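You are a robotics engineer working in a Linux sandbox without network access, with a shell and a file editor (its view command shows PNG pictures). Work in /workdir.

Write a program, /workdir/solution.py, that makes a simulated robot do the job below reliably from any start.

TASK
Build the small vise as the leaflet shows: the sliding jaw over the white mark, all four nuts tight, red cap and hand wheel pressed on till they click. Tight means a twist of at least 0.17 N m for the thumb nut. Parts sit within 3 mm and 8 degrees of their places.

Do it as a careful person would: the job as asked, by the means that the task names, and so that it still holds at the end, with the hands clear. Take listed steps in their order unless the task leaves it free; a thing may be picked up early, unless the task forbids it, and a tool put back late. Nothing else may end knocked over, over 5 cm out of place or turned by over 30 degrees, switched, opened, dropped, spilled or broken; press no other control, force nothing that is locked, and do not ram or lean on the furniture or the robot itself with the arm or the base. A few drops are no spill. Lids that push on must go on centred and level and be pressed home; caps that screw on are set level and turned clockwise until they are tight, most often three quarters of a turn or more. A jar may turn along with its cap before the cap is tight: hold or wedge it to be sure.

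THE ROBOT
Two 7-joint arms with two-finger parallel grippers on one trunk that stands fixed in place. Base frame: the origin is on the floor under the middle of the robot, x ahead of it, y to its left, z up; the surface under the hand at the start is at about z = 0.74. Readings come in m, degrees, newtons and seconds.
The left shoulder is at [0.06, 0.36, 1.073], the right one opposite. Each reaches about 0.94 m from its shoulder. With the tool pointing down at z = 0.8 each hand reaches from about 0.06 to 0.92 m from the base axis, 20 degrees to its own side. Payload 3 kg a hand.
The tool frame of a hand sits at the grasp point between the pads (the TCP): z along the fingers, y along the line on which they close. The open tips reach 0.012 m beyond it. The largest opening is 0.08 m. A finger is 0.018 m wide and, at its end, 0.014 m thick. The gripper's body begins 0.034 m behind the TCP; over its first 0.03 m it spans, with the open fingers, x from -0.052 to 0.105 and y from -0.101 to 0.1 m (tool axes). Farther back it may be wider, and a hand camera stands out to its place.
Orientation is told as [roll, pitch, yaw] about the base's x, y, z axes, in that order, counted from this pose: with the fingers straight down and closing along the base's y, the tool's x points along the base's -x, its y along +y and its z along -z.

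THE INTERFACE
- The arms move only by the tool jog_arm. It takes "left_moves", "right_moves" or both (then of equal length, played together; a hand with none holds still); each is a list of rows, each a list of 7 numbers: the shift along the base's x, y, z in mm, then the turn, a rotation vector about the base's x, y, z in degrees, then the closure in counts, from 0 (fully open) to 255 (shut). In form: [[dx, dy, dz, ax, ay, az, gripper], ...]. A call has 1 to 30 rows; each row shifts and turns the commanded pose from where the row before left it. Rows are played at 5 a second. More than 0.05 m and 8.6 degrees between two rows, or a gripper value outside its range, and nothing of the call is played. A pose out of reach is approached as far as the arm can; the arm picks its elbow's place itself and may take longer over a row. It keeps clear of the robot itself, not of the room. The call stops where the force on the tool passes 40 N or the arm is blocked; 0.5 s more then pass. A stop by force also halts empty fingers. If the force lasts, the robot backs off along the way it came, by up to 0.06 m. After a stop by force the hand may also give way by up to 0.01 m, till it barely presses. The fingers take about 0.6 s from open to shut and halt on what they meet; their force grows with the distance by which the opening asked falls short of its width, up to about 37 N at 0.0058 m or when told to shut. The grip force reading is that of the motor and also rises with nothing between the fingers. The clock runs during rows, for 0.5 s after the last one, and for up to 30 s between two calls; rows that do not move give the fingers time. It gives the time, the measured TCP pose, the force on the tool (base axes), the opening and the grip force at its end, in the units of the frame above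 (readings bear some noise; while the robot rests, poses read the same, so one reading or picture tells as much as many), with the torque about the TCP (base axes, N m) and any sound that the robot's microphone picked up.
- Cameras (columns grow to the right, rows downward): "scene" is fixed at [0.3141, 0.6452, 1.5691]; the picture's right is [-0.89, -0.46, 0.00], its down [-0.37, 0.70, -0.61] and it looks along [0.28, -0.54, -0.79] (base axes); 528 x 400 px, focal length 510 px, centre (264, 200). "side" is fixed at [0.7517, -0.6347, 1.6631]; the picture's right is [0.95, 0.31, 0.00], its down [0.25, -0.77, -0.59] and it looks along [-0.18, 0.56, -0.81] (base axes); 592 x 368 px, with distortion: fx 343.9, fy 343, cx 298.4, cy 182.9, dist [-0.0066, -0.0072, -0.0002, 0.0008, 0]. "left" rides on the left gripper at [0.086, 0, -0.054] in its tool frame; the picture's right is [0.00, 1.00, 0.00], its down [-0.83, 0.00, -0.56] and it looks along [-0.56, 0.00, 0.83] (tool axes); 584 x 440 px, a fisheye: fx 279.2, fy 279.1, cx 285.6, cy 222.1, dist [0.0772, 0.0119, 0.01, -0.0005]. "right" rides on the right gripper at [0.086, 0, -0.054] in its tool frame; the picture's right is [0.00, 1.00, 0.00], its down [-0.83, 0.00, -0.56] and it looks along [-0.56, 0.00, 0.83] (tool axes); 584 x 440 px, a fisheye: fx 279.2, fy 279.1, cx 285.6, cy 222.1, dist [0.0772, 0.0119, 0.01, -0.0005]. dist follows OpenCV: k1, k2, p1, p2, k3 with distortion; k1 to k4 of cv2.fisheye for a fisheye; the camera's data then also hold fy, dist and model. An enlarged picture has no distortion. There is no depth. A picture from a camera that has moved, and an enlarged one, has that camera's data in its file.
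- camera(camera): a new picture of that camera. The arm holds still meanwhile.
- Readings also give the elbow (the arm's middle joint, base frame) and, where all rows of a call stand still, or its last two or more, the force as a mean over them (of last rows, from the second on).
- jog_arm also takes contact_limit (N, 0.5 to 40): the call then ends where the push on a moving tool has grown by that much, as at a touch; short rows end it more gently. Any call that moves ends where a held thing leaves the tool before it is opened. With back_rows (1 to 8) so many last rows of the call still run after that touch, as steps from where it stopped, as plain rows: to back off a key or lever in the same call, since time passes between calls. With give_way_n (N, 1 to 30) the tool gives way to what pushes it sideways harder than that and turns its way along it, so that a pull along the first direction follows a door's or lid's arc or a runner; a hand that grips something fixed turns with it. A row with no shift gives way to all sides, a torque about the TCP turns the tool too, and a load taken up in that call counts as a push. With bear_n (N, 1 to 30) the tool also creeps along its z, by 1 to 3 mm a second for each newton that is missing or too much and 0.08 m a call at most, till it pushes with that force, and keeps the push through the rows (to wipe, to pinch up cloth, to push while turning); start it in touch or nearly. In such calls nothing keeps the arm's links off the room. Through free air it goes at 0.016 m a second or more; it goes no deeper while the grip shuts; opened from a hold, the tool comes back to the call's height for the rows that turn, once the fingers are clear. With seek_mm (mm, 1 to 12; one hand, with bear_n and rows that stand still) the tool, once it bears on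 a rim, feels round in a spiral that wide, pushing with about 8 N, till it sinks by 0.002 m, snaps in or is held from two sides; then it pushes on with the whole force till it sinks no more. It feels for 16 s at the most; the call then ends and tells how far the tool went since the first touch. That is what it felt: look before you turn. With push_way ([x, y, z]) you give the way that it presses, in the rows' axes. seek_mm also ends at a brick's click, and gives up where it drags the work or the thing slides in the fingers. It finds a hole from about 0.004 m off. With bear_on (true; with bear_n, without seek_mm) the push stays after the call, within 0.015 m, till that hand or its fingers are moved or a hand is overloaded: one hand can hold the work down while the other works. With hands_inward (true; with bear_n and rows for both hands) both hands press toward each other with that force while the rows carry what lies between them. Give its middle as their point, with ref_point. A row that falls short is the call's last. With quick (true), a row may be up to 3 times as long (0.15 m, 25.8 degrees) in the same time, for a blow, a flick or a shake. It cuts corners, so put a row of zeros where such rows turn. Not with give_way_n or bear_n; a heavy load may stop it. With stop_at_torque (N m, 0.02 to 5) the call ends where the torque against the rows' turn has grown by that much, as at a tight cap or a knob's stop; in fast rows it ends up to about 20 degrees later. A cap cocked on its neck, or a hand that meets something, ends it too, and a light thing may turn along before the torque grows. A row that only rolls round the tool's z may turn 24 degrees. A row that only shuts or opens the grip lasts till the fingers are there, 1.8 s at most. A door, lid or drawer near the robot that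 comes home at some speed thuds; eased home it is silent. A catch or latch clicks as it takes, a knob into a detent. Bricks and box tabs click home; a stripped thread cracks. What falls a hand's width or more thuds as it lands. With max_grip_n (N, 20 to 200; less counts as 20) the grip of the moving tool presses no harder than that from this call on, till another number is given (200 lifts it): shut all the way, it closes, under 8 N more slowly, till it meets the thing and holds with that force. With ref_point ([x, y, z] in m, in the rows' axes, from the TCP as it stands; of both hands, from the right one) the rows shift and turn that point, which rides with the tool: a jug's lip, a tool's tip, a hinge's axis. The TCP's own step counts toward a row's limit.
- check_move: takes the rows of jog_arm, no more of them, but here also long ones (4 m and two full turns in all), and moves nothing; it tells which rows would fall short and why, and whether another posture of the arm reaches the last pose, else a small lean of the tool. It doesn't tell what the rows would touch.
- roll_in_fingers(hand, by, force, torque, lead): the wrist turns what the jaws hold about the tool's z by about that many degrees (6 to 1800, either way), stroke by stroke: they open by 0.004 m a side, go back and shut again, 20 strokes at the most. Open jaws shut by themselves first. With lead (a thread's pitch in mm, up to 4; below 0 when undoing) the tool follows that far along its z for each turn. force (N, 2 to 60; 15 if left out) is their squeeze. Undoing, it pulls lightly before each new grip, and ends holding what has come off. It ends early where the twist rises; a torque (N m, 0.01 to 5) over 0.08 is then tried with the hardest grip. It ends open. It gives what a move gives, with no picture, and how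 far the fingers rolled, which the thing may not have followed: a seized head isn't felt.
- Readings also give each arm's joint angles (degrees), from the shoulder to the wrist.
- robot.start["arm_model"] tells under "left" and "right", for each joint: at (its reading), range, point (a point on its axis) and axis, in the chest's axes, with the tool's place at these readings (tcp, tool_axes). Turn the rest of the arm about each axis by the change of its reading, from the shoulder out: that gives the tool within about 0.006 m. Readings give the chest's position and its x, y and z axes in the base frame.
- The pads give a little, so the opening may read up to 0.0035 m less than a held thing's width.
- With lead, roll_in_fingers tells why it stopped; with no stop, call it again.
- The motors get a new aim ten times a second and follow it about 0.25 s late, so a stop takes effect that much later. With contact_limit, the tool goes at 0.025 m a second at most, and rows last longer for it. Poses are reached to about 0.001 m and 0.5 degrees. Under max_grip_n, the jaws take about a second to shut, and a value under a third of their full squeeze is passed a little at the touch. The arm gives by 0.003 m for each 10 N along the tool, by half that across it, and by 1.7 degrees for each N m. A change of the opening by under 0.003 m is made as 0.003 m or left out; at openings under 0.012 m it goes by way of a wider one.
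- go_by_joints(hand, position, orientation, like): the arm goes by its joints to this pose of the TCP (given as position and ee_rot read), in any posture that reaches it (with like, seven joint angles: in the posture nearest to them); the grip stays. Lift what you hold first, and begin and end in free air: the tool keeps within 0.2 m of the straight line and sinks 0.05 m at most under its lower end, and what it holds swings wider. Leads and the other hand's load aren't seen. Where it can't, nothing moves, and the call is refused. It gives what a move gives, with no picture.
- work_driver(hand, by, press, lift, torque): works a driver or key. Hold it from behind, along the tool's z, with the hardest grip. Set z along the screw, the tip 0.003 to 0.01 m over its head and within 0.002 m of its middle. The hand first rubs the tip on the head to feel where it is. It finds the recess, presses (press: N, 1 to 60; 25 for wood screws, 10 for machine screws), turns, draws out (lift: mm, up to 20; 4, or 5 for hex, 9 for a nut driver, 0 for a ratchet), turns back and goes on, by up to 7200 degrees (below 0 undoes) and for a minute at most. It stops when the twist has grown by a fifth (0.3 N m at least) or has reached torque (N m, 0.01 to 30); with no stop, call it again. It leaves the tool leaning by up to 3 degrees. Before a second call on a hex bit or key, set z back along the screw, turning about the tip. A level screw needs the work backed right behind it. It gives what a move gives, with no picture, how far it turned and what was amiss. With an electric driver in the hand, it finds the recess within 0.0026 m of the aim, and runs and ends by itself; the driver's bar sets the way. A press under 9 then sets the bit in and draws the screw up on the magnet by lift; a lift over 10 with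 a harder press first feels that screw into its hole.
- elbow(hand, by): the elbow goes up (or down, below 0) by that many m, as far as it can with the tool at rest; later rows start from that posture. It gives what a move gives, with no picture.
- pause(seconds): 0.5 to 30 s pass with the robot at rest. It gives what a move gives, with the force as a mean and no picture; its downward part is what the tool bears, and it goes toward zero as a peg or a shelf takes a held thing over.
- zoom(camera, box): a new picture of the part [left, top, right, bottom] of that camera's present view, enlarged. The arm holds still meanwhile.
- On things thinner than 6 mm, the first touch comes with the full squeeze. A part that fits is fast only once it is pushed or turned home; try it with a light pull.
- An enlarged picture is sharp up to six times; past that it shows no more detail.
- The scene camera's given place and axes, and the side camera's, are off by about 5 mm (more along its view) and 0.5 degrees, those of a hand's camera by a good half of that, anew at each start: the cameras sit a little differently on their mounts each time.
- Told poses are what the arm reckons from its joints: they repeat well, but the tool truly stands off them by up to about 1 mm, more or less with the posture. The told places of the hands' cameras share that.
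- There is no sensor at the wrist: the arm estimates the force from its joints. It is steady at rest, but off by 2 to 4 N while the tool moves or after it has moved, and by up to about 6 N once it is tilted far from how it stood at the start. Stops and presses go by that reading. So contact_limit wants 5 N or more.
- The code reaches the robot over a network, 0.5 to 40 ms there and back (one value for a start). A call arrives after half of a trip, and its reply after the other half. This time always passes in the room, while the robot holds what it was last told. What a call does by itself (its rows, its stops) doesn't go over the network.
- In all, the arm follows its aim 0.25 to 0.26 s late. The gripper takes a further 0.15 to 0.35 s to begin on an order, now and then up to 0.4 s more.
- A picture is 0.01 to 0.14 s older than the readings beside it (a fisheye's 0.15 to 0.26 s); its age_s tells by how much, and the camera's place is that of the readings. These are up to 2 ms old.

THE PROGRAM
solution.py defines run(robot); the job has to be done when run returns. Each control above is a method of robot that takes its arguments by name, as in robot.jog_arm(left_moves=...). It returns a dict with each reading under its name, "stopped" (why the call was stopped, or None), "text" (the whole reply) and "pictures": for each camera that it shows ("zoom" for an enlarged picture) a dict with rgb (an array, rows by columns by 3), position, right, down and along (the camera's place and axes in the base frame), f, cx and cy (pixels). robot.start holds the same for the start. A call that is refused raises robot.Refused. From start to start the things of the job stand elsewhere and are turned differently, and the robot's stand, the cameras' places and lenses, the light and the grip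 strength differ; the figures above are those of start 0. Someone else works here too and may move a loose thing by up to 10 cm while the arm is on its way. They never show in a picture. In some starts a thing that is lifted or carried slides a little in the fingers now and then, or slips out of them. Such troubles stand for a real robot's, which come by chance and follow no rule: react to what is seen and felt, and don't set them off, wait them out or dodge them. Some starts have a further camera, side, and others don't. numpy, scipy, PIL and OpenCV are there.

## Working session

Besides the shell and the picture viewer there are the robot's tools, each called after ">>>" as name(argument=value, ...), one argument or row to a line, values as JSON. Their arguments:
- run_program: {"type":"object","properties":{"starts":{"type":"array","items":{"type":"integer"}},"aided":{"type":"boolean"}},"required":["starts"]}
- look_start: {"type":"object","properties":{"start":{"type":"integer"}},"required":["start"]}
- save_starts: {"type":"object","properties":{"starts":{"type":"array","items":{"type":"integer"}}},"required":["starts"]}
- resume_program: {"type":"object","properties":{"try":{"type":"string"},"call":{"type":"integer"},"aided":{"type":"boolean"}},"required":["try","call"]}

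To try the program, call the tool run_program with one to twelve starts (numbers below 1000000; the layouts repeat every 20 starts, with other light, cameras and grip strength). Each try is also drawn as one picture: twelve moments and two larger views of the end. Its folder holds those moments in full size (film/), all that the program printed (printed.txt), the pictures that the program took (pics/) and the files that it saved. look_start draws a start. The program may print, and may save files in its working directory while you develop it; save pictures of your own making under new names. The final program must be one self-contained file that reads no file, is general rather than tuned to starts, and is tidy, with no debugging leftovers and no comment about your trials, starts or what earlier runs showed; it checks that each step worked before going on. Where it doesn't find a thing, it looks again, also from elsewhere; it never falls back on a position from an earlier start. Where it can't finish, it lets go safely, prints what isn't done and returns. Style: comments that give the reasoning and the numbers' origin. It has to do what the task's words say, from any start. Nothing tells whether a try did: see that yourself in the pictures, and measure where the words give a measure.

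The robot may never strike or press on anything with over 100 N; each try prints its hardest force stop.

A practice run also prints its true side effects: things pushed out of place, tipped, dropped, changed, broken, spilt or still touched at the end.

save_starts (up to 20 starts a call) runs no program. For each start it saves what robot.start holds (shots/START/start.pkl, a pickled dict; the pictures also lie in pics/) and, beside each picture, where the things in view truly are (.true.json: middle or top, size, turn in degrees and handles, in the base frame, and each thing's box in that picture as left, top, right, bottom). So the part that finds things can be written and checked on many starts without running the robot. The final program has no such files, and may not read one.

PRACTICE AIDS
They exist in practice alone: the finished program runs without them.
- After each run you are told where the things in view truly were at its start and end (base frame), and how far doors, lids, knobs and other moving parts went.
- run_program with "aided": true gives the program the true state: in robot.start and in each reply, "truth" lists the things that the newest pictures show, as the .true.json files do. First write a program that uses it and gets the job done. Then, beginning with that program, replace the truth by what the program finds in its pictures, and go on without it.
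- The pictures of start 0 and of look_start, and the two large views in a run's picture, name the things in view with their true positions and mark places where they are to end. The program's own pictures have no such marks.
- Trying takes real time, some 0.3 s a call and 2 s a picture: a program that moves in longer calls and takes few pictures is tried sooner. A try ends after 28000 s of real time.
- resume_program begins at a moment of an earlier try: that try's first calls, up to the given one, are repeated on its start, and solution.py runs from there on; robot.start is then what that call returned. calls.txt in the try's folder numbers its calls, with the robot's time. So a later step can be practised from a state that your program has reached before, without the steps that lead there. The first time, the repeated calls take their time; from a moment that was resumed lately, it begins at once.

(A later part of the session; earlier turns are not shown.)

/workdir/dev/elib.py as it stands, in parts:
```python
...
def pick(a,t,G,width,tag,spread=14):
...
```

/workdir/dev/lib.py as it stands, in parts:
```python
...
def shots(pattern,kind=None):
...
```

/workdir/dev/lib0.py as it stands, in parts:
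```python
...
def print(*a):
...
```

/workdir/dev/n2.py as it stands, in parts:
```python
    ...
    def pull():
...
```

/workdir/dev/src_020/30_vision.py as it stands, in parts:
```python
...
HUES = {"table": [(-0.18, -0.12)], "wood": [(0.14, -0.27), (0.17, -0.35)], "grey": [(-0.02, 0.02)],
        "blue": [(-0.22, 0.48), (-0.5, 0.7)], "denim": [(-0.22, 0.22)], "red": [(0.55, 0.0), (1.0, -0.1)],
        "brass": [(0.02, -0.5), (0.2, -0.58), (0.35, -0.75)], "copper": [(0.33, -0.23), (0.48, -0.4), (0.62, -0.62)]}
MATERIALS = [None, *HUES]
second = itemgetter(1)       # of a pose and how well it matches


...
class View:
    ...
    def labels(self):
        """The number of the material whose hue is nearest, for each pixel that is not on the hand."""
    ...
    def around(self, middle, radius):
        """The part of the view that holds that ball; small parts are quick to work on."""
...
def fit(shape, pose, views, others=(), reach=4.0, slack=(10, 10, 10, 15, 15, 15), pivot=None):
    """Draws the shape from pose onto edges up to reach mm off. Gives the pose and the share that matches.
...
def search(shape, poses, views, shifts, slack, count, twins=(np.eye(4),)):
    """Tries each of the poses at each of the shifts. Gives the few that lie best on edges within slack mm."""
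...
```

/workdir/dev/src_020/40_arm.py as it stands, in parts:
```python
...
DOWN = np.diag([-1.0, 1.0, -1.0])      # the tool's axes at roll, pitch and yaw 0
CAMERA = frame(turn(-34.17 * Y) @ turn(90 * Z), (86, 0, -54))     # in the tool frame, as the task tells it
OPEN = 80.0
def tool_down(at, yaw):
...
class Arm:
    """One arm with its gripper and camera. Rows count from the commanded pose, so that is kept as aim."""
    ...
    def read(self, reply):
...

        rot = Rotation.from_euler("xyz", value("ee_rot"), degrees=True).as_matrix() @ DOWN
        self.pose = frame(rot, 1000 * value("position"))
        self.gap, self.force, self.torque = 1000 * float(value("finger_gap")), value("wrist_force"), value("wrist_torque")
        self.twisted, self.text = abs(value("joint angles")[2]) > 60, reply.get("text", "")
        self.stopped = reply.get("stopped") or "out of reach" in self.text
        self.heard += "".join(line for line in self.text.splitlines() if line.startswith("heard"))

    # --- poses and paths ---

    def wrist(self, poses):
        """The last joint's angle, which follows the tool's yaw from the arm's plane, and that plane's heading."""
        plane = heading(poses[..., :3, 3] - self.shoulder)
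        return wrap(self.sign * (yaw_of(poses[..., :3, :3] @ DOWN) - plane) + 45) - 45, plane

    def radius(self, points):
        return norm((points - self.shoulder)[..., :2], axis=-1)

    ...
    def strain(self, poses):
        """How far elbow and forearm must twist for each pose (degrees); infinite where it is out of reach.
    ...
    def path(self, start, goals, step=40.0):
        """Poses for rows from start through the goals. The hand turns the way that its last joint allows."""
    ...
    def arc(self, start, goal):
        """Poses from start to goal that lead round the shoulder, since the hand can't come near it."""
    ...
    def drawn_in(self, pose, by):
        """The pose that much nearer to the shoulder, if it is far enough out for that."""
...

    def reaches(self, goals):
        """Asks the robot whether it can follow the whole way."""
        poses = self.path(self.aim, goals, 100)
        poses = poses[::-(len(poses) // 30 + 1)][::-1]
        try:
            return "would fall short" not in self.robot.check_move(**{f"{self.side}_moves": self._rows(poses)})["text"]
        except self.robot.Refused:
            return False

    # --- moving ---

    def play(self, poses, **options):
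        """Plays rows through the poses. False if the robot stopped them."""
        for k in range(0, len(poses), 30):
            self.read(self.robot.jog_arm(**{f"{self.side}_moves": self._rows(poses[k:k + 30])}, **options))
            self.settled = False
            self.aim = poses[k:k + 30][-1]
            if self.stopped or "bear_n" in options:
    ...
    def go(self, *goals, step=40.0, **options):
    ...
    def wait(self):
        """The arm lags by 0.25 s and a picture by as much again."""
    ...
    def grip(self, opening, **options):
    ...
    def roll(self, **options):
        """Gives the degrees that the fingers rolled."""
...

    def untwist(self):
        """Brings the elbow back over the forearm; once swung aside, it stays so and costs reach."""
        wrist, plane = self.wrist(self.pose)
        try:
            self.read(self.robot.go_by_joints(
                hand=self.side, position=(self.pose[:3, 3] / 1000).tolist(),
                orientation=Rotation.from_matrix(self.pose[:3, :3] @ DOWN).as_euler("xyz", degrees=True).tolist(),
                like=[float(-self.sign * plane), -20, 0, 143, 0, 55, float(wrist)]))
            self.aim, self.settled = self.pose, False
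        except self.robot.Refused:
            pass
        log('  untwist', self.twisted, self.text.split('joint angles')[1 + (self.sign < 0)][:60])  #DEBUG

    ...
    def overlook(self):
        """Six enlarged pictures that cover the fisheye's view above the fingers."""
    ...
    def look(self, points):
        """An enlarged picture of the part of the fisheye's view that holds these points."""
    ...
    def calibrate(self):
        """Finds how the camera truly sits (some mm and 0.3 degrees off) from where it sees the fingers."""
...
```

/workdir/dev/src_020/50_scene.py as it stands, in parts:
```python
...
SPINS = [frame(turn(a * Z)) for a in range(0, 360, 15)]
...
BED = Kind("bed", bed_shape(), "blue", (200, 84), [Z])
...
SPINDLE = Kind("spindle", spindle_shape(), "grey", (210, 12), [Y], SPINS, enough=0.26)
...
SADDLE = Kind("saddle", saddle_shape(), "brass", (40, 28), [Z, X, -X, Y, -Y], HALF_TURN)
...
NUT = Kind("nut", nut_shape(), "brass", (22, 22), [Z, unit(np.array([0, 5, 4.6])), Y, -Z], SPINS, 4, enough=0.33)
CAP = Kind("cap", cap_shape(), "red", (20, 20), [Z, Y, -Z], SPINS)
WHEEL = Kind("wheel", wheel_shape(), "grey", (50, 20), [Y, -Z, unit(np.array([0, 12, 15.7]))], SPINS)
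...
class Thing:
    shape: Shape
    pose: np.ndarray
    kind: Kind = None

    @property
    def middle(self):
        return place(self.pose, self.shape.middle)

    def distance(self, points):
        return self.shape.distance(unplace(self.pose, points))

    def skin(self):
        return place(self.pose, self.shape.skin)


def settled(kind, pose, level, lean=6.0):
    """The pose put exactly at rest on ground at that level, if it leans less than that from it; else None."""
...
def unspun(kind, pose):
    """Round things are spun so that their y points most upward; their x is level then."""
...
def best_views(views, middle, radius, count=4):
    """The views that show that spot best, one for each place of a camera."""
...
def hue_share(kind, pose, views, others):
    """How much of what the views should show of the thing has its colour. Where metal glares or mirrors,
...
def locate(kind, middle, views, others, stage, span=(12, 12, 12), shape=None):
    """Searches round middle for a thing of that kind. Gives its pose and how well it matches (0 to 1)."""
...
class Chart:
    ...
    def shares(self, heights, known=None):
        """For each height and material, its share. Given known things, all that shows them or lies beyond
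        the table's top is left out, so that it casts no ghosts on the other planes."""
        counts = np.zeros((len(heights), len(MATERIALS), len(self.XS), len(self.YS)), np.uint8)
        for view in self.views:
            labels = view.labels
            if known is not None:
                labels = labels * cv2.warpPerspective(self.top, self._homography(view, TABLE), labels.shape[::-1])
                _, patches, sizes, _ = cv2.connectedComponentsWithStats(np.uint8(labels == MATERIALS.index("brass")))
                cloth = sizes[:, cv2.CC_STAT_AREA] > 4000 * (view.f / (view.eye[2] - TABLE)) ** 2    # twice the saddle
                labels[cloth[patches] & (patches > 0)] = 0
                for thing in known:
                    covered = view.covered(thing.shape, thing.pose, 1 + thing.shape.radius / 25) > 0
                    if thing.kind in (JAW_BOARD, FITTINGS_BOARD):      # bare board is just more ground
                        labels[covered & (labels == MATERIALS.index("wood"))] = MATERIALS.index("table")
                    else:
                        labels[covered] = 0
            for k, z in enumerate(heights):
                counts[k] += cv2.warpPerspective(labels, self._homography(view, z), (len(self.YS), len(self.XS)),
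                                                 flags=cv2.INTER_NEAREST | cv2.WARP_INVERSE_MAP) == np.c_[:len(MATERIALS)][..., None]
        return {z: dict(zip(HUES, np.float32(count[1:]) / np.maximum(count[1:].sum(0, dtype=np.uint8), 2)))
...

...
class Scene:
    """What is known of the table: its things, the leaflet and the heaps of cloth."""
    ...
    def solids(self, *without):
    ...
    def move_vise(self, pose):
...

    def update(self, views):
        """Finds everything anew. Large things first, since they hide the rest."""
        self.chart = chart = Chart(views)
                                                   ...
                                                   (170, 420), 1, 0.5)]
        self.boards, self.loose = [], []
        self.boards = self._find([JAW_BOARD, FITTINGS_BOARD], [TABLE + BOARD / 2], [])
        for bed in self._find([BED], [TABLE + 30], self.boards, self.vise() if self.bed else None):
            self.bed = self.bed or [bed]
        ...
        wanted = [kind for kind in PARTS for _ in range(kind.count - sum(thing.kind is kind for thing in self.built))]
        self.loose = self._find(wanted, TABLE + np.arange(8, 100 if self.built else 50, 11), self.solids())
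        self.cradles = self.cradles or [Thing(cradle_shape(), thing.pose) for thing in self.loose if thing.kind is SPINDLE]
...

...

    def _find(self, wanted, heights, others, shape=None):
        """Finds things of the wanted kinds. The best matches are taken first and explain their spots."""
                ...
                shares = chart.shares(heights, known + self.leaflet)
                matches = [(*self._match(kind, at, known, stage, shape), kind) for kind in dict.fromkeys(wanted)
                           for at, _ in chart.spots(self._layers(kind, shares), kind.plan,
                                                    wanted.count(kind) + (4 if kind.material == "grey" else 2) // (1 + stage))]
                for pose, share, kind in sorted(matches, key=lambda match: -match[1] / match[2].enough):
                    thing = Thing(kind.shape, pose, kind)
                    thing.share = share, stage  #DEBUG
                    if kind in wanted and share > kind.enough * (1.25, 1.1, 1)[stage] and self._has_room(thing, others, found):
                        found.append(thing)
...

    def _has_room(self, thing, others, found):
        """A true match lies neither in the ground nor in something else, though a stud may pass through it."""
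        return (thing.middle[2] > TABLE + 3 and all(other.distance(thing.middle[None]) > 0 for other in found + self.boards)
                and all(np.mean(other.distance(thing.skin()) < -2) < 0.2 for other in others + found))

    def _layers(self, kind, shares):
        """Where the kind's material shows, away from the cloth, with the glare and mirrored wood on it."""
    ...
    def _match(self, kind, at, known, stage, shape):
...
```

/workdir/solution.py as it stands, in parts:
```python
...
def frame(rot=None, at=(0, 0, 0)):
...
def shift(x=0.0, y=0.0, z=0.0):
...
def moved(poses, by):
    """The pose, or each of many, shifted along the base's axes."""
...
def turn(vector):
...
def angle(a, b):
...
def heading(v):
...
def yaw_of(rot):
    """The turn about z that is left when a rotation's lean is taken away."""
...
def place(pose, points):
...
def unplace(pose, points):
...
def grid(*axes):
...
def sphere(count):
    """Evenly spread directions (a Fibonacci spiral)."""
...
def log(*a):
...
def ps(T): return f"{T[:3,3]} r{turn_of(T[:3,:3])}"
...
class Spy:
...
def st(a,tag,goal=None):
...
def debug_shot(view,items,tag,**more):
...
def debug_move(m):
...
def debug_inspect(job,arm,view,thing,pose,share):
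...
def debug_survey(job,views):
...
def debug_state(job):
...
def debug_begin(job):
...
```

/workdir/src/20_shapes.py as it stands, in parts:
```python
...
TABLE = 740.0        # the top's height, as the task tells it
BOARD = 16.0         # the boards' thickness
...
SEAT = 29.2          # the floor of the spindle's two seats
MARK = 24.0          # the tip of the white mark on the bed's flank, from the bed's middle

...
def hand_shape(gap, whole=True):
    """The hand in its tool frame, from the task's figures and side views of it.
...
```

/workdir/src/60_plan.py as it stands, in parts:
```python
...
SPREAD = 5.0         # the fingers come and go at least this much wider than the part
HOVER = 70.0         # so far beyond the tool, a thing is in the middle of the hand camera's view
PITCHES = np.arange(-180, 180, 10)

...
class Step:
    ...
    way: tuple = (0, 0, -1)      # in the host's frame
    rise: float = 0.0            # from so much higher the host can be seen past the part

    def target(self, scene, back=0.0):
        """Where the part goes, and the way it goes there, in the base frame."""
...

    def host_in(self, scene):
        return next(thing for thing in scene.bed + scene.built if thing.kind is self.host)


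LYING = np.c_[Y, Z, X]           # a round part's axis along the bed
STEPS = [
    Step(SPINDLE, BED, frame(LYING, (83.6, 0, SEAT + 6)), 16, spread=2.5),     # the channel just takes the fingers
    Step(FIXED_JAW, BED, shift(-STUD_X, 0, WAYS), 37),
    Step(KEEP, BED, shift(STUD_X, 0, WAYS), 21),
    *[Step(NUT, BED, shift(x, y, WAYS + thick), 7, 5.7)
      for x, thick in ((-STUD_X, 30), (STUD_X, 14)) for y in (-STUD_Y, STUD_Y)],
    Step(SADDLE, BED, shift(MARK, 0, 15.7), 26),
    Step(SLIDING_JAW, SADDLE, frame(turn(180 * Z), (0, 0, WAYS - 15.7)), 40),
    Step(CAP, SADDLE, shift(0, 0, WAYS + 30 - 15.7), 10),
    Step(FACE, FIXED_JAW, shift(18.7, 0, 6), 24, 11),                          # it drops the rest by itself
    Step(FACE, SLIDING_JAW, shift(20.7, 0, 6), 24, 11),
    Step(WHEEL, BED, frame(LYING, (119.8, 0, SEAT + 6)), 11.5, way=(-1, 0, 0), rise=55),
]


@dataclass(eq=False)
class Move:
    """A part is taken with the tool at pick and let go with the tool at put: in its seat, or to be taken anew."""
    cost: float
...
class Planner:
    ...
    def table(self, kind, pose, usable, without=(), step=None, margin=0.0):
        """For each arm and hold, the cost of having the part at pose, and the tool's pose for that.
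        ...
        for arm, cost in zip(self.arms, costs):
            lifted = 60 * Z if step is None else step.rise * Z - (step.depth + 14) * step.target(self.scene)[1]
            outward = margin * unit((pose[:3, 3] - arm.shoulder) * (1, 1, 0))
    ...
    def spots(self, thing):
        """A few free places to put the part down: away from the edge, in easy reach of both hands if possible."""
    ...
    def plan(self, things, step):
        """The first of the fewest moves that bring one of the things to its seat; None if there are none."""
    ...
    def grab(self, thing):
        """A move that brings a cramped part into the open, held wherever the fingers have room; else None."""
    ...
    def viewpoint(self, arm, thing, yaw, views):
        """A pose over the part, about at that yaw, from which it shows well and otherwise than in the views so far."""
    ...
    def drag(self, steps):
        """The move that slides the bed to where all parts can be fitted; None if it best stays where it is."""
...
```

```bash
cd /workdir; grep -h "roll_in" runs/020_start[34]/log.txt | cut -c1-220 | sort -u -k8 | head; cat > src/70_job.py <<'E'
# ---------------------------------------------------------------------------------------------
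# The job.
# ---------------------------------------------------------------------------------------------

# Places from which a hand's camera overlooks its half of the table; at the first one it is out of the way.
LOOKOUTS = np.array([(420, 520, 1100), (420, 150, 1080), (640, 330, 1060)])
ELSEWHERE = [((0, 0, 0), 0), ((40, -70, -40), 20), ((-10, 70, -30), -20)]      # their shift and yaw on further looks
TOUCH = 8.0          # N; the force reading wanders by up to 4 N while the arm moves
TIGHT = 0.25         # N m; half as much again as the task asks, since the reading is an estimate
PATIENCE = 8         # so many troubles with one step, and the job is given up


class Trouble(Exception):
    """Something is not as expected. The hands are then freed, and the table is looked over anew."""


def demand(condition, trouble):
    if not condition:
        raise Trouble(trouble)


class Job:
    def __init__(self, robot):
        self.robot, self.scene, self.arms = robot, Scene(), [Arm(robot, "left"), Arm(robot, "right")]
        self.planner = Planner(self.scene, self.arms)
        self.move = None                                               # the one whose part is in a hand
        self.fresh = False                                             # whether the scene is up to date

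    # --- getting about ---

    def route(self, arm, start, goal, move=None):
        """Goals that lead up, round the shoulder and down again, on the lowest way that is clear."""
        shapes = [(hand_shape(round(arm.opening if move is None else move.width)), np.eye(4))]
        shapes += [(move.thing.shape, inv(move.hold))] if move else []
        # Things may have been moved since they were seen; none is higher than the saddle on its board (82).
        floor = TABLE + (95 if norm((goal - start)[:2, 3]) > 60 else 20)
        best, widest = [goal], -np.inf
        for height, inset in sorted(grid(np.arange(0, 280, 35), (0, 100)), key=sum):
            ends = [moved(pose, max(floor + height - min(place(pose @ inner, shape.tips)[:, 2].min() for shape, inner in shapes), 0) * Z)
                    for pose in (start, goal)]
            way = [ends[0], *arm.arc(*[arm.drawn_in(pose, inset) for pose in ends]), ends[1]]
            poses = np.array(arm.path(way[0], way[1:]))
            clear = min(np.min(self.scene.room(shape, poses @ inner, [move and move.thing], 25)) for shape, inner in shapes)
            clear -= 25 * np.isinf(arm.strain(poses)).any()
            if clear > widest + 1:
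                best, widest = way + [goal], clear
            if clear >= 20:
                break
        log('  route', arm.side, round(float(widest), 1), height, inset) if widest < 20 else 0  #DEBUG
        return best

    def travel(self, arm, goal):
        for other in self.arms:
            if other is not arm:
                self.park(other)
        arm.go(*self.route(arm, arm.aim, goal, self.move))
        if "out of reach" in arm.text:
            self.planner.barred.append((arm, goal[:3, 3]))
        demand(not arm.stopped, "the arm was stopped on its way" if self.move is None or arm.holds else SLIPPED)

    def park(self, arm):
        goal = tool_down(LOOKOUTS[0] * (1, arm.sign, 1), 0)
        if norm(goal - arm.pose) > 5:
            arm.go(*(self.route(arm, arm.aim, goal) if self.scene.chart else [goal]))
        if arm.twisted and arm.pose[2, 3] > goal[2, 3] - 120:
            arm.untwist(goal)

    # --- looking ---

    def survey(self, count, step):
        """Finds everything anew, in pictures from three places over each half of the table."""
        views, (offset, yaw) = [], ELSEWHERE[count % len(ELSEWHERE)]
        for arm in self.arms:
            self.park(arm)
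        for arm in self.arms:
            arm.grip(OPEN)
            if arm.camera is CAMERA:
                arm.calibrate()
            for at in LOOKOUTS + offset:
                arm.go(tool_down(at * (1, arm.sign, 1), yaw * arm.sign))
                views += arm.overlook()
            arm.go(tool_down(LOOKOUTS[0] * (1, arm.sign, 1), 0))
        self.scene.update(views, step)
        debug_survey(self, views)  #DEBUG
        demand(self.scene.bed, "the bed is not in sight")

    def inspect(self, arm, thing, yaw):
        """Takes a close look at a loose part, and a second from elsewhere unless it plainly rests as usual."""
        scene, kind, views, share = self.scene, thing.kind, [], 0
        others, pose = scene.solids(thing), thing.pose
        for stages in (1, 3):
            goal = self.planner.viewpoint(arm, thing, yaw, views)
            if goal is None:
                break
            self.travel(arm, goal)
            arm.grip(OPEN)
            views.append(arm.look(place(thing.pose, thing.shape.corners)[:, None] + 20 * sphere(8)))
            found = [fit(thing.shape, guess, views, others, 3, (2, 2, 2, 4, 4, 6)) for guess in (thing.pose, pose)[:len(views)]]
            for stage in range(stages):
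                if stage < 2 or max(map(second, found)) < 1.3 * kind.enough:
                    found.append(locate(kind, thing.middle, views, others, stage, (16, 16, 4)))
            pose, share = max(found, key=lambda match: match[1] * (
                match[1] > 0 and scene.has_room(Thing(thing.shape, match[0]), scene.bed + scene.built, set(others) & set(scene.loose))))
            rest = settled(kind, pose, scene.level(place(pose, thing.shape.middle)))
            debug_inspect(self, arm, views[-1], thing, pose, share)  #DEBUG
            if rest is not None and angle(rest[:3, :3] @ kind.ups[0], Z) < 1 and share > 1.3 * kind.enough:
                break
        demand(share > 0.9 * kind.enough, "it is no longer where it was seen")
        # Pictures tell little about distance; the ground that the part rests on tells the rest.
        if rest is not None:
            pose, _ = fit(thing.shape, rest, views, others, 3, (4, 4, 0.3, 0.3, 0.3, 5))
        log('   settled', rest is not None, ps(pose))  #DEBUG
        thing.pose = unspun(kind, pose)

    def follow_vise(self, view, others):
        """Brings the vise's pose up to date; it is loose on the table. Tells whether it showed."""
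        vise, now = self.scene.vise(), self.scene.bed[0].pose
        flat = frame(turn(yaw_of(now) * Z), (*now[:2, 3], TABLE))
        guesses = search(vise, [flat @ frame(turn(a * Z)) for a in range(-4, 5, 2)], [view],
                         grid(*[np.arange(-12, 13, 2)] * 2, [0]), 2, 2)
        found = [fit(vise, guess, [view], others, 3, (4, 4, 1, 0.3, 0.3, 2)) for guess in [flat, *guesses]]
        pose, share = found[0] if found[0][1] > 0.85 * max(map(second, found)) else max(found, key=second)
        log('   vise', ps(inv(now) @ pose), [round(f[1], 2) for f in found], 'z', round(pose[2, 3], 1))  #DEBUG
        if share > 0.3:
            self.scene.move_vise(pose)
        return share > 0.3

    def sight(self, move, step):
        """Measures in one picture how the part lies in the hand and where its seat is. Tells whether the vise showed."""
        arm, thing, scene = move.arm, move.thing, self.scene
        seat = step.target(scene)[0]
        view = arm.look(np.r_[place(arm.aim @ inv(move.hold), thing.shape.corners), place(seat, thing.shape.corners),
                              place(seat, thing.shape.middle + grid((-45, 45), (-45, 45), [0]))])
        demand(arm.holds, SLIPPED)
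        # Between flat pads a part can only slide along them and turn about the line on which they close.
        thing.pose = arm.pose @ inv(move.hold)
        prior = thing.pose  #DEBUG
        firm = fit(thing.shape, thing.pose, [view], (), 2, (1.5, 0.5, 1, 1, 2, 1), arm.pose)
        slid = [fit(thing.shape, pose, [view], (), 3, (3, 0.5, 3, 1, 6, 1), arm.pose)
                for pose in search(thing.shape, [arm.pose @ frame(turn(a * Y)) @ inv(move.hold) for a in range(-20, 21, 4)],
                                   [view], grid(np.arange(-12, 13), [0], np.arange(-3, 16)) @ arm.pose[:3, :3].T, 1.5, 3)]
        pose, share = firm if firm[1] > (0.6 if thing.kind is SPINDLE else 0.88) * max(map(second, slid)) else max(slid, key=second)
        log('   in hand', ps(inv(arm.pose) @ pose @ move.hold), round(firm[1], 2), [round(f[1], 2) for f in slid])  #DEBUG
        thing.pose, move.hold = pose, inv(pose) @ arm.pose
        shown, host = self.follow_vise(view, [thing]), step.host_in(scene)
        if host.kind is not BED:
            before = host.pose  #DEBUG
            host.pose, _ = fit(host.shape, host.pose, [view], scene.solids(host), 2.5, (2, 2, 0.4, 0.3, 0.3, 2))
            log('   host', ps(inv(before) @ host.pose), round(_, 2))  #DEBUG
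        debug_shot(view, [(thing.shape, thing.pose, ()), (scene.vise(), scene.bed[0].pose, [thing])], 'sight', kind=thing.kind.name, prior=prior)  #DEBUG
        return shown

    def check(self, arm, thing, step):
        """Looks whether the part has come to rest in its seat."""
        thing.pose = step.target(self.scene)[0]
        view = arm.look(place(thing.pose, thing.shape.corners)[:, None] + 30 * sphere(8))
        self.follow_vise(view, [thing])
        thing.pose, sits = step.judge(self.scene, view, self.scene.solids(thing))
        debug_shot(view, [(thing.shape, thing.pose, self.scene.solids(thing)), (self.scene.vise(), self.scene.bed[0].pose, [thing])], 'check', kind=thing.kind.name)  #DEBUG
        return sits

    # --- handling ---

    def take(self, move):
        """From over the part, goes in with the fingers as wide as there is room for, and grips it."""
        arm = move.arm
        openings = np.minimum(move.width + np.array([16, 12, 8, SPREAD]), OPEN)
        rooms = [self.scene.room(hand_shape(opening), move.pick[None], [move.thing], 2.5)[0][0] for opening in openings]
        self.travel(arm, move.pick @ shift(z=-HOVER))
        arm.grip(openings[np.argmax(rooms)])
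        arm.go(move.pick, step=6, contact_limit=TOUCH + 2)
        arm.rest()
        self.move, met = move, norm((arm.pose - move.pick)[:3, 3]) > 3
        if not met:
            arm.grip(0)
            arm.rest()
        st(arm, '  gripped', move.pick)  #DEBUG
        if not arm.holds or move.final and not move.width - 4 < arm.gap < move.width + 2:
            self.planner.avoided.append(move.pick)
            raise Trouble("the fingers met something" if met else "the fingers did not close on it as planned")
        missed = frame(None, unplace(move.pick, arm.pose[:3, 3]) * (1, 0, 1))      # the pads centre it across
        move.hold, move.put = move.hold @ missed, move.put @ missed
        move.width = move.width if move.final else np.ceil(arm.gap + 1)

    def lift(self, arm):
        """Tells whether what the hand holds comes up freely; no part weighs more than 5 N."""
        return arm.go(moved(arm.aim, 25 * Z), step=6, contact_limit=TOUCH + 6)

    def let_go(self, spread):
        """Opens the fingers a little and draws them off, to where the camera has a good view."""
        move, self.move = self.move, None
        arm = move.arm
        move.thing.pose = arm.pose @ inv(move.hold) if arm.holds else move.thing.pose
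        arm.grip(min(move.width + spread, OPEN) if arm.opening == 0 else arm.opening)
        arm.go(arm.aim @ shift(z=-16), step=4)
        arm.go(arm.aim @ shift(z=16 - HOVER), step=20)
        arm.grip(OPEN)

    def set_down(self, move):
        """Puts the part down at move.put, to be taken anew."""
        arm, thing, kind = move.arm, move.thing, move.thing.kind
        put = move.put @ inv(move.hold)
        level = self.scene.level(place(put, thing.shape.middle))
        goal = moved(move.put, max(level + 0.5 - place(put, thing.shape.tips)[:, 2].min(), 0) * Z)
        self.travel(arm, moved(goal, RISE * Z))
        arm.go(goal, step=3, contact_limit=TOUCH)
        st(arm, '  set down', goal)  #DEBUG
        demand(arm.holds, SLIPPED)
        demand(arm.pose[2, 3] < goal[2, 3] + 14, "something lies where it was to be put down")
        self.let_go(12)
        rest = settled(kind, thing.pose, level, 28)
        thing.pose = unspun(kind, thing.pose if rest is None else rest)

    def install(self, move, step):
        """Lines the part up with its seat and puts it in. It may slide in the fingers, so each try begins with a look."""
        arm, scene = move.arm, self.scene
        move.hold = inv(step.target(scene, step.short)[0]) @ move.put   # told from the twin that matches the seat

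        def tool(back):
            return step.target(scene, back)[0] @ move.hold

        self.travel(arm, moved(tool(step.depth + 12), step.rise * Z))
        demand(self.sight(move, step), "the vise is no longer where it was seen")
        for _ in range(5):
            room = scene.room(hand_shape(move.width), tool(step.short)[None], [move.thing])[0][0]
            demand(room > -2.5 and np.isfinite(arm.strain([tool(step.short)])), "it has shifted too far in the fingers")
            if arm.go(tool(step.depth + 12), tool(step.depth + 3), step=5, contact_limit=TOUCH + 2):
                self.sight(move, step)
                arm.go(tool(step.depth + 1.5), step=1)
                arm.rest()
                st(arm, '  lined up', tool(step.depth + 1.5))  #DEBUG
                if self.insert(arm, step, tool(step.short)):
                    return
            way = step.target(scene)[1]
            back = min((tool(step.depth + 12) - arm.aim)[:3, 3] @ way, -10)
            demand(arm.go(moved(arm.aim, back * way), step=4, contact_limit=TOUCH + 6), "it sticks" if arm.holds else SLIPPED)
            self.sight(move, step)
        self.planner.avoided.append(move.put)
        raise Trouble("it does not go in")

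    def insert(self, arm, step, goal):
        """Eases the part in till the tool is at goal, feeling for the way if need be. Tells whether it went in."""
        seat, way = step.target(self.scene)
        arm.heard = ""

        def advance():
            """Goes on till the part touches. Gives what is left of its way."""
            arm.go(moved(goal, 3 * way), step=2, contact_limit=TOUCH)
            arm.rest()
            st(arm, '  advanced', goal)  #DEBUG
            demand(arm.holds, SLIPPED)
            return (goal - arm.pose)[:3, 3] @ way

        left = advance()
        if left > 2.5 or step.kind is NUT:
            arm.play([arm.aim] * 5, bear_n=TOUCH + 2 * (step.kind is not NUT), seek_mm=3, push_way=way.tolist())
            if step.kind is NUT:
                return self.catch(arm, seat)
            left = advance()
        return left < max(2.5, (step.depth - step.short) / 3) and (step.kind not in (CAP, WHEEL) or self.press(arm, way))

    def catch(self, arm, seat):
        """Turns the nut into the start of its thread. Tells whether it then holds against a light pull."""
        arm.rest()
        st(arm, '  sought', seat)  #DEBUG
        axis = shift(*seat[:3, 3])
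        arm.play([axis @ frame(turn(-a * Z)) @ inv(axis) @ arm.aim for a in range(0, 50, 6)], bear_n=4)
        arm.rest()
        start = arm.pose
        arm.go(moved(start, 6 * Z), step=2)
        arm.wait()
        st(arm, '  pulled', start)  #DEBUG
        return arm.holds and arm.pose[2, 3] < start[2, 3] + 1.5

    def press(self, arm, way):
        """Presses in steps of 2 mm (some 4 N each) till the click is heard. Tells whether it was."""
        start = arm.aim  #DEBUG
        for by in [2] * 9 + [15]:          # where the bed slides away first, its mass holds against a brisk push
            if arm.clicked or abs(arm.force @ way) > 30:
                break
            arm.go(moved(arm.aim, by * way), step=by)
            arm.wait()
            st(arm, '  press', start)  #DEBUG
        arm.go(moved(arm.aim, ((arm.pose - arm.aim)[:3, 3] @ way - abs(arm.force @ way) / 8) * way), step=2)
        return arm.clicked

    def tighten(self, move, step):
        """Runs the nut down its M6 thread (pitch 1) till the twist has been felt twice."""
        arm, left, felt = move.arm, step.short, 0
        at = np.r_[move.thing.middle[:2], step.target(self.scene)[0][2, 3] + 16.5]
        # The strokes turn by some 150 degrees, so they begin 90 before the middle of the last joint's range.
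        seated = tool_down(at, heading(at - arm.shoulder) - 45 * arm.sign + 90)
        arm.grip(move.width + 12)
        arm.rest()
        for _ in range(8):
            arm.go(moved(seated, max(left, 0) * Z), step=8.3)
            left -= arm.roll(by=1080, force=15, torque=TIGHT, lead=1.0 if left > 0 else 0) / 360
            st(arm, f'  rolled {left:.1f}', seated)  #DEBUG
            demand("nothing" not in arm.text, "it is not between the fingers")
            if "twist" in arm.text:
                # For a margin, the hardest grip goes on over more than one flute of the rim.
                arm.go(seated, step=8.3)
                arm.grip(0)
                arm.play([arm.aim @ frame(turn(a * Z)) for a in range(3, 70, 3)], stop_at_torque=1.5 * TIGHT)
                st(arm, f'  twisted {arm.stopped}', seated)  #DEBUG
                left, felt = 0, felt + 1 + bool(arm.stopped)
                arm.grip(move.width + 12)
            if felt > 1:
                return
        raise Trouble("it does not get tight")

    # --- the steps ---

    def choose(self, step):
        """Picks the part for a step and takes a close look at it. Gives the arm that looked, and the part."""
        things = [thing for thing in self.scene.loose if thing.kind is step.kind]
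        demand(things, "it is not in sight")
        things = [thing for thing in things if step.miss(self.scene, thing) < 8] or things
        move = self.planner.plan(things, step)
        thing = move.thing if move else things[0]
        arm = move.arm if move else min(self.arms, key=lambda arm: arm.radius(thing.middle))
        if arm.twisted:
            self.park(arm)
        self.inspect(arm, thing, yaw_of(move.pick[:3, :3] @ DOWN) if move else 0)
        return arm, thing

    def build(self, step):
        """Brings one part to its seat, by way of other rests if need be, and gives it."""
        fastened = step.kind in (NUT, CAP, WHEEL)                      # the twist or the click shows that these are in
        for _ in range(6):
            arm, thing = self.choose(step)
            placed = step.miss(self.scene, thing) < 8                  # an earlier try may have got it that far
            if placed and not fastened and self.check(arm, thing, step):
                return thing
            move = self.planner.plan([thing], step) or self.planner.grab(thing)
            if move is None:
                self.planner.barred.clear()
                raise Trouble("no hand can take it")
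            debug_move(move)  #DEBUG
            self.take(move)
            if not self.lift(move.arm):
                demand(move.arm.holds, SLIPPED)
                demand(placed and step.kind is NUT, "it does not come up")
            elif move.final:
                self.install(move, step)
                thing.pose = step.target(self.scene)[0]
            else:
                self.set_down(move)
                continue
            if step.kind is NUT:
                self.tighten(move, step)
            self.let_go(step.spread + 5 * (step.kind is not SPINDLE))
            thing.pose = step.target(self.scene)[0]
            if fastened or self.check(move.arm, thing, step):
                return thing
        raise Trouble("it does not come to sit in its place")

    def slide_bed(self, steps):
        """Drags the bed by a side wall till a hand can get at every seat."""
        for _ in range(3):
            move = self.planner.drag(steps)
            if move is None:
                return
            debug_move(move)  #DEBUG
            move.thing = copy(move.thing) if 0 else move.thing  #DEBUG
            self.take(move)
            move.arm.go(move.put, step=8)
            st(move.arm, '  dragged', move.put)  #DEBUG
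            move.thing = copy(move.thing)                              # where it has got to is for the survey to tell
            self.let_go(10)
            self.survey(0, steps[0])

    def free_hands(self):
        """A part that is still held goes back to where it was taken from."""
        move = self.move
        if move:
            arm = move.arm
            if arm.holds and move.thing.kind is not BED and norm(arm.pose - move.pick) > 8 and self.lift(arm):
                arm.go(*self.route(arm, arm.aim, moved(move.pick, RISE * Z), move), step=20)
                arm.go(moved(arm.aim, (move.pick - arm.aim)[2, 3] * Z), step=3, contact_limit=TOUCH)
            self.let_go(8)
        for arm in self.arms:
            if arm.pose[2, 3] < TABLE + 80:
                arm.go(arm.aim @ shift(z=-40), step=8)
            self.park(arm)

    def finish(self):
        """Takes the steps in their order and gives those not done. After a trouble it looks anew and tries again."""
        scene, troubles = self.scene, 0
        while len(scene.built) < len(STEPS) and troubles < PATIENCE:
            step = STEPS[len(scene.built)]
            log('STEP', len(scene.built), step.kind.name, 'call', self.robot.n, 'real', round(_tm.time() - self.robot.t0), 'sim', round(self.robot.time))  #DEBUG
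            debug_state(self)  #DEBUG
            try:
                if not self.fresh:
                    self.free_hands()
                    self.survey(troubles, step)
                    self.slide_bed(STEPS[len(scene.built):])
                self.fresh = True
                thing = self.build(step)
                scene.loose.remove(thing)
                scene.built.append(thing)
                troubles = 0
            except (Trouble, self.robot.Refused) as trouble:
                print(f"{step.kind.name}: {trouble}")
                log('TROUBLE', step.kind.name, trouble, 'call', self.robot.n)  #DEBUG
                troubles, self.fresh = troubles + 1, False
        self.free_hands()
        return STEPS[len(scene.built):]


def run(robot):
    robot = Spy(robot)  #DEBUG
    job = Job(robot)
    debug_begin(job)  #DEBUG
    left = job.finish()
    print("Not done: " + ", ".join(step.kind.name for step in left) if left else "The vise is built.")
    log('END', len(left), 'real', round(_tm.time() - robot.t0), 'sim', round(robot.time))  #DEBUG
E
python - <<'E'
p='/workdir/src/70_job.py'; s=open(p).read()
s=s.replace("            move.thing = copy(move.thing) if 0 else move.thing  #DEBUG\n","")
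s=s.replace("PATIENCE = 8 ","SLIPPED = \"it has slipped from the fingers\"\nPATIENCE = 8 ")
open(p,'w').write(s)

p='/workdir/src/60_plan.py'; s=open(p).read()
s=s.replace("""PITCHES = np""","""RISE = 35.0          # at full speed a held part comes no nearer to where it will touch; it may have slid out
PITCHES = np""")
s=s.replace("""    rise: float = 0.0            # from so much higher the host can be seen past the part
""","""    rise: float = RISE - 12      # the part is brought to 12 before the first touch, and so much higher
""")
s=s.replace("""        return next(thing for thing in scene.bed + scene.built if thing.kind is self.host)
""","""        return next(thing for thing in scene.bed + scene.built if thing.kind is self.host)

    def miss(self, scene, thing):
        return norm(thing.middle - place(self.target(scene)[0], thing.shape.middle))

    def judge(self, scene, view, others):
        \"\"\"Gives the part's pose as the view shows it on its way into the seat, and whether it sits there.\"\"\"
        shape, seat = self.kind.shape, self.target(scene)[0]
        pivot = self.host_in(scene).pose @ frame(None, place(self.pose, shape.middle))
        play = 4 if self.kind is SADDLE else 1                         # nothing guides the saddle along the spindle
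        home, share = fit(shape, seat, [view], others, 2, (play, 1, 0.4, 0.5, 0.5, 3), pivot)
        shifts = grid(np.arange(-play, play + 1), (-1, 0, 1), np.arange(3, self.depth + 4)) @ pivot[:3, :3].T
        tilts = [pivot @ frame(turn(tilt)) @ inv(pivot) @ seat for tilt in grid((0, -4, 4), (0, -4, 4), [0])]
        stuck, rival = max((fit(shape, pose, [view], others, 2, (play, 1, 3, 3, 3, 3), pivot)
                            for pose in search(shape, tilts, [view], shifts, 1.5, 3)), key=second)
        # A part that is further in than 2.5 is as good as home; one picture can't tell more.
        high = unplace(pivot, place(stuck, shape.middle))[2] > 2.5 and share < 0.85 * rival
        off = unplace(pivot, place(home, shape.middle))
        askew = self.kind.twins is not SPINS and abs(yaw_of(home[:3, :3] @ seat[:3, :3].T)) > 5
        log('   check', off, round(yaw_of(home[:3, :3] @ seat[:3, :3].T), 1), round(share, 2), 'rival', unplace(pivot, place(stuck, shape.middle)), round(rival, 2))  #DEBUG
        return stuck if high else home, share > 0.6 * self.kind.enough and norm(off) < 2.3 and not (high or askew)
""")
s=s.replace("shift(MARK, 0, 15.7), 26)","shift(MARK, 0, RIDE), 25)").replace("WAYS - 15.7","WAYS - RIDE").replace("WAYS + 30 - 15.7), 10)","WAYS + 30 - RIDE), 10, 1.3)")
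s=s.replace("(119.8, 0, SEAT + 6)), 11.5, way=(-1, 0, 0), rise=55),","(119.8, 0, SEAT + 6)), 12, 2, way=(-1, 0, 0), rise=55),    # to see the bed past it")
s=s.replace("step.rise * Z - (step.depth + 14) * step.target","step.rise * Z - (step.depth - step.short + 14) * step.target")
open(p,'w').write(s)

p='/workdir/src/20_shapes.py'; s=open(p).read()
s=s.replace("MARK = 24.0 ","RIDE = 17.1          # the saddle's underside, when it rides on the spindle\nMARK = 24.0 ")
open(p,'w').write(s)

p='/workdir/src/40_arm.py'; s=open(p).read()
a=s.index("    def reaches(self"); b=s.index("    # --- moving ---")
s=s[:a]+s[b:]
s=s.replace("""    # --- poses and paths ---
""","""    @property
    def holds(self):
        return self.opening == 0 and self.gap > 4

    @property
    def clicked(self):
        return "snap" in self.heard or "click" in self.heard

    # --- poses and paths ---
""")
s=s.replace("""    def untwist(self):
        \"\"\"Brings the elbow back over the forearm; once swung aside, it stays so and costs reach.\"\"\"
        wrist, plane = self.wrist(self.pose)""","""    def untwist(self, goal):
        \"\"\"Goes to goal with the elbow back over the forearm; once swung aside, it stays so and costs reach.\"\"\"
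        wrist, plane = self.wrist(goal)""")
s=s.replace("position=(self.pose[:3, 3] / 1000)","position=(goal[:3, 3] / 1000)").replace("Rotation.from_matrix(self.pose[:3, :3] @ DOWN)","Rotation.from_matrix(goal[:3, :3] @ DOWN)")
open(p,'w').write(s)

p='/workdir/src/50_scene.py'; s=open(p).read()
s=s.replace("""                    else:
                        labels[covered] = 0
""","""                    elif thing.kind and thing.kind.material in ("blue", "grey"):    # a fitting may have fallen on it
                        labels[covered & ~np.isin(labels, FITTINGS)] = 0
                    else:
                        labels[covered] = 0
""")
s=s.replace("""    def update(self, views):
        \"\"\"Finds everything anew. Large things first, since they hide the rest.\"\"\"""","""    def update(self, views, step):
        \"\"\"Finds everything anew. Large things first, since they hide the rest.\"\"\"""")
s=s.replace("""        self.boards, self.loose = [], []
""","""        # Things are also looked for where they were last seen, and the step's part in its seat.
        hints = self.boards + self.loose + self.bed + [Thing(step.kind.shape, step.target(self)[0], step.kind) for _ in self.bed]
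        self.boards, self.loose = [], []
""")
s=s.replace("[TABLE + BOARD / 2], [])","[TABLE + BOARD / 2], [], hints)")
s=s.replace("self.boards, self.vise() if self.bed else None)","self.boards, [], self.vise() if self.bed else None)")
s=s.replace("self.boards + self.loose + self.bed + [","self.boards + self.loose + [")
s=s.replace("11), self.solids())","11), self.solids(), hints)")
s=s.replace("def _find(self, wanted, heights, others, shape=None):","def _find(self, wanted, heights, others, hints, shape=None):")
s=s.replace("""                matches = [(*self._match(kind, at, known, stage, shape), kind) for kind in dict.fromkeys(wanted)
                           for at, _ in chart.spots(self._layers(kind, shares), kind.plan,
                                                    wanted.count(kind) + (4 if kind.material == "grey" else 2) // (1 + stage))]
""","""                matches = [(*self._match(kind, at, known, stage, shape), kind) for kind in dict.fromkeys(wanted)
                           for at, _ in chart.spots(self._layers(kind, shares), kind.plan,
                                                    wanted.count(kind) + (4 if kind.material == "grey" else 2) // (1 + stage))]
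                matches += [(*self._rematch(hint, known), hint.kind) for hint in hints if hint.kind in wanted]
""")
s=s.replace("self._has_room(","self.has_room(").replace("def _has_room(","def has_room(")
s=s.replace("for other in found + self.boards)","for other in [*found, *self.boards])").replace("for other in others + found))","for other in [*others, *found]))")
s+='''

    def _rematch(self, hint, known):
        views = best_views(self.chart.views, hint.middle, hint.shape.radius)
        if not views:
            return None, 0.0
        slack = (3, 3, 3, 3, 3, 3) if hint.kind.ups[1:] else (3, 3, 1, 0.3, 0.3, 1)
        pose, share = fit(hint.shape, hint.pose, [view.around(hint.middle, hint.shape.radius + 10) for view in views], known, 4, slack)
        return unspun(hint.kind, pose), share * min(1.0, 0.4 + hue_share(hint.kind, pose, views, known))
'''
open(p,'w').write(s)
p='/workdir/src/30_vision.py'; s=open(p).read()
s=s.replace("MATERIALS = [None, *HUES]\n","MATERIALS = [None, *HUES]\nFITTINGS = [MATERIALS.index(name) for name in (\"red\", \"brass\", \"copper\")]\n")
open(p,'w').write(s)
E
python build.py; python -c "import ast;ast.parse(open('/workdir/solution.py').read())"; ls runs/020_start6/*.pkl | head -20; cat dev/m22.py | head -30
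```

```text
   # 338 roll_in_fingers fingers rolled: 0.0 | strokes: 0 | stopped: the jaws are shut, and hold nothing  
   # 336 roll_in_fingers fingers rolled: 150.0 | strokes: 2 | stopped: the grip shut on nothing  
   # 167 roll_in_fingers fingers rolled: 287.0 | strokes: 4 | stopped: the twist at the wrist rose to the torque asked for  
   # 238 roll_in_fingers fingers rolled: 287.0 | strokes: 5 | stopped: the twist at the wrist rose to the torque asked for  
   # 236 roll_in_fingers fingers rolled: 880.0 | strokes: 6  
   # 203 roll_in_fingers fingers rolled: 167.0 | strokes: 6 | stopped: the twist at the wrist rose to the torque asked for  
   # 164 roll_in_fingers fingers rolled: 1020.0 | strokes: 7  
   # 168 roll_in_fingers fingers rolled: 167.0 | strokes: 7 | stopped: the twist at the wrist rose to the torque asked for  
runs/020_start6/d001_inspect.pkl
runs/020_start6/d002_sight.pkl
runs/020_start6/d003_sight.pkl
runs/020_start6/d004_check.pkl
runs/020_start6/state139.pkl
runs/020_start6/state87.pkl
runs/020_start6/survey139.pkl
runs/020_start6/survey191.pkl
runs/020_start6/survey58.pkl
exec(open('/workdir/dev/lib.py').read())
data=[]
for name,d,sc,v in shots('020_start*/d*_inspect.pkl','nut'):
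    if name[9:-8] in ('2/d034','2/d035','12/d022','5/d023','5/d030','0/d026'): continue
    p=d['poses'][0]; mid=place(p,NUT.shape.middle)
    # back along the ray to the ground
    lv=sc.level(mid); r=settled(NUT,moved(p,0),lv,12)
    if r is None: continue
    dz=place(r,NUT.shape.middle)[2]-mid[2]; ray=unit(mid-v.eye); r=moved(r,ray*dz/ray[2]*(1,1,0))
    data.append([name,v,r,round(angle(r[:3,2],Z))])
print(len(data),[x[3] for x in data])

def model(P):
    s=Shape(1.5).rod(P['rim'],(5,15)).rod(P['hub'],(0,5))
    s.rods[0,2]=P['top']; s.rods[1,2]=min(P['hub'],P['hub0']+.2)
    for r,z in ((P['top'],P['h']),(P['low'],5),(P['hub'],5),(P['hub0'],0),(P['hole'],P['h']),(P['hole'],0)): s.ring(r,z)
    return s
P=dict(rim=12.,top=11.8,low=11.8,hub=7.4,hub0=7.2,hole=4.05,h=15)
data=[x for k,x in enumerate(data) if x[3] or k%3==0]
def score(P,keep=False):
    s=model(P); sh=[]
    for x in data:
        p,h=fit(s,x[2],[x[1]],(),1.0,(3,3,.3,.2,.2,3)); sh.append(h)
        if keep: x[2]=moved(p,(x[2][2,3]-p[2,3])*Z)
    return np.mean(sh)
score(P,True); best=score(P,True); print(best)
for st_ in (.2,.1):
  for k in P:
    for sg in (1,-1):
        while True:
```

```bash
cd /workdir; cat > dev/j1.py <<'E'
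exec(open('/workdir/dev/lib.py').read())
_log=log
for name,d,sc,v in shots('020_start*/d*_check.pkl'):
    if d['kind'] in ('nut','cap','wheel'): continue
    step=STEPS[len(sc.built)]; x=min([t for t in sc.loose if t.kind is step.kind],key=lambda t:step.miss(sc,t))
    others=sc.solids(x)
    print(name,d['kind'],end=' '); r=[step.judge(sc,v,others)[1]]
    def log(*a): pass
    for dz in (2,4,6,10):
        s2=replace(step,pose=moved(step.pose,-dz*Z)); r.append(s2.judge(sc,v,others)[1])
    log=_log; print('      ->',[int(a) for a in r])
E
OMP_NUM_THREADS=1 python dev/j1.py
```

```text
020_start0/d004_check spindle    check [-0.98  0.35 -0.01] -0.2 0.36 rival [-0.62  0.21  4.46] 0.32
      -> [1, 1, 1, 0, 0]
020_start0/d008_check fixed jaw    check [0.19 0.15 0.13] -0.2 0.8 rival [0.2  0.21 0.24] 0.79
      -> [1, 1, 0, 0, 0]
020_start0/d012_check keep    check [ 0.69 -0.35 -0.14] -0.0 0.7 rival [ 0.69 -0.37 -0.22] 0.71
      -> [1, 1, 0, 0, 0]
020_start0/d034_check saddle    check [ 0.25 -0.11 -0.18] 0.1 0.69 rival [ 0.27 -0.09 -0.05] 0.71
      -> [1, 1, 0, 0, 0]
020_start0/d038_check sliding jaw    check [ 0.34 -0.68  0.82] 0.3 0.64 rival [ 0.42 -0.1   1.73] 0.73
      -> [1, 0, 0, 0, 0]
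020_start0/d046_check face    check [0.12 0.06 0.05] 0.1 0.7 rival [0.06 0.87 1.98] 0.66
      -> [1, 1, 0, 0, 0]
020_start0/d050_check face    check [ 0.14  0.35 -0.01] -0.7 0.56 rival [-1.5   0.13  3.41] 0.64
      -> [1, 0, 0, 0, 0]
020_start11/d004_check spindle    check [-0.11 -0.4  -0.01] -0.1 0.31 rival [ 0.08 -0.59  0.01] 0.3
      -> [1, 1, 0, 1, 0]
020_start11/d008_check fixed jaw    check [-0.06  0.28  0.5 ] 0.4 0.78 rival [-0.08  0.63  0.77] 0.8
      -> [1, 0, 0, 0, 0]
020_start11/d012_check keep    check [-0.77 -0.42 -0.12] 0.2 0.78 rival [-0.78 -0.49 -0.02] 0.77
      -> [1, 1, 0, 0, 0]
020_start11/d034_check saddle    check [ 0.83 -0.6   0.04] -0.3 0.69 rival [ 0.74 -0.6   0.25] 0.7
      -> [1, 1, 0, 0, 0]
020_start11/d038_check sliding jaw    check [0.48 0.1  0.73] -0.1 0.65 rival [ 0.56 -0.31  1.54] 0.71
      -> [1, 0, 0, 0, 0]
020_start11/d046_check face    check [-0.   -0.71 -0.03] -0.3 0.55 rival [-0.2   0.7   3.38] 0.63
      -> [1, 0, 0, 1, 1]
020_start11/d050_check face    check [ 0.08 -0.08 -0.18] -0.1 0.72 rival [ 0.17 -0.1  -0.04] 0.69
      -> [1, 1, 0, 0, 0]
020_start12/d004_check spindle    check [-0.1  -0.17  0.02] 0.2 0.3 rival [-0.08 -0.19  0.51] 0.3
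      -> [1, 1, 1, 0, 0]
020_start12/d008_check fixed jaw    check [-0.96  0.22  0.31] -0.0 0.74 rival [-0.94 -0.07  0.71] 0.75
      -> [1, 0, 0, 0, 0]
020_start12/d012_check keep    check [ 1.02 -0.47 -0.16] -0.2 0.66 rival [ 1.04 -0.48 -0.16] 0.66
      -> [1, 1, 0, 0, 0]
020_start2/d004_check spindle    check [ 0.12 -0.19 -0.02] 0.1 0.36 rival [ 0.15 -0.13  1.18] 0.36
      -> [1, 1, 0, 0, 1]
020_start2/d008_check fixed jaw    check [ 0.78 -0.46  0.07] -0.1 0.71 rival [ 0.78 -0.37  0.2 ] 0.71
      -> [1, 1, 0, 0, 0]
020_start2/d012_check keep    check [ 0.4  -0.07 -0.06] 0.4 0.7 rival [ 0.4  -0.32  0.44] 0.69
      -> [1, 0, 0, 0, 0]
020_start3/d004_check spindle    check [ 0.01 -0.25 -0.02] 0.1 0.43 rival [ 0.39 -0.14  5.02] 0.43
      -> [1, 1, 1, 0, 0]
020_start3/d008_check fixed jaw    check [0.46 0.12 0.02] -0.1 0.83 rival [0.46 0.09 0.06] 0.83
      -> [1, 1, 0, 0, 0]
020_start3/d012_check keep    check [-0.62 -0.59 -0.16] -0.4 0.7 rival [-0.71 -0.68 -0.06] 0.71
      -> [1, 1, 0, 0, 0]
020_start4/d004_check spindle    check [ 0.03 -0.11 -0.08] -0.1 0.36 rival [-1.31 -0.59  0.11] 0.39
      -> [1, 1, 0, 0, 0]
020_start4/d008_check fixed jaw    check [0.4  0.15 0.22] 0.2 0.79 rival [0.39 0.28 0.42] 0.79
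      -> [1, 1, 0, 0, 0]
020_start4/d012_check keep    check [ 0.59  0.25 -0.21] 0.0 0.69 rival [ 0.51  0.25 -0.2 ] 0.69
      -> [1, 1, 0, 0, 0]
020_start5/d004_check spindle    check [-0.18 -0.1  -0.01] 0.1 0.3 rival [-0.08 -0.06  5.01] 0.36
      -> [0, 1, 1, 0, 0]
020_start5/d008_check fixed jaw    check [0.77 0.13 0.16] 0.2 0.81 rival [0.75 0.17 0.28] 0.81
      -> [1, 1, 0, 0, 0]
020_start5/d012_check keep    check [-0.29  0.35  0.06] 0.1 0.61 rival [-0.19  1.36  1.42] 0.64
      -> [1, 0, 0, 0, 0]
020_start5/d040_check saddle    check [-0.14  0.01  0.1 ] 0.1 0.83 rival [-0.15 -0.18  0.71] 0.83
      -> [1, 0, 0, 0, 0]
020_start5/d044_check sliding jaw    check [0.16 0.62 0.63] 0.4 0.61 rival [0.12 0.06 1.57] 0.68
      -> [1, 0, 0, 0, 0]
020_start5/d052_check face    check [-0.13 -0.21 -0.04] 0.3 0.69 rival [-0.48  1.43  4.6 ] 0.6
      -> [1, 1, 0, 0, 0]
020_start5/d056_check face    check [-0.81  0.32 -0.09] -0.3 0.5 rival [-1.15  0.45  1.08] 0.72
      -> [1, 1, 0, 0, 0]
020_start6/d004_check spindle    check [-0.14 -0.07  0.  ] 0.0 0.23 rival [ 0.03 -1.21  3.75] 0.2
      -> [1, 0, 1, 1, 0]
```

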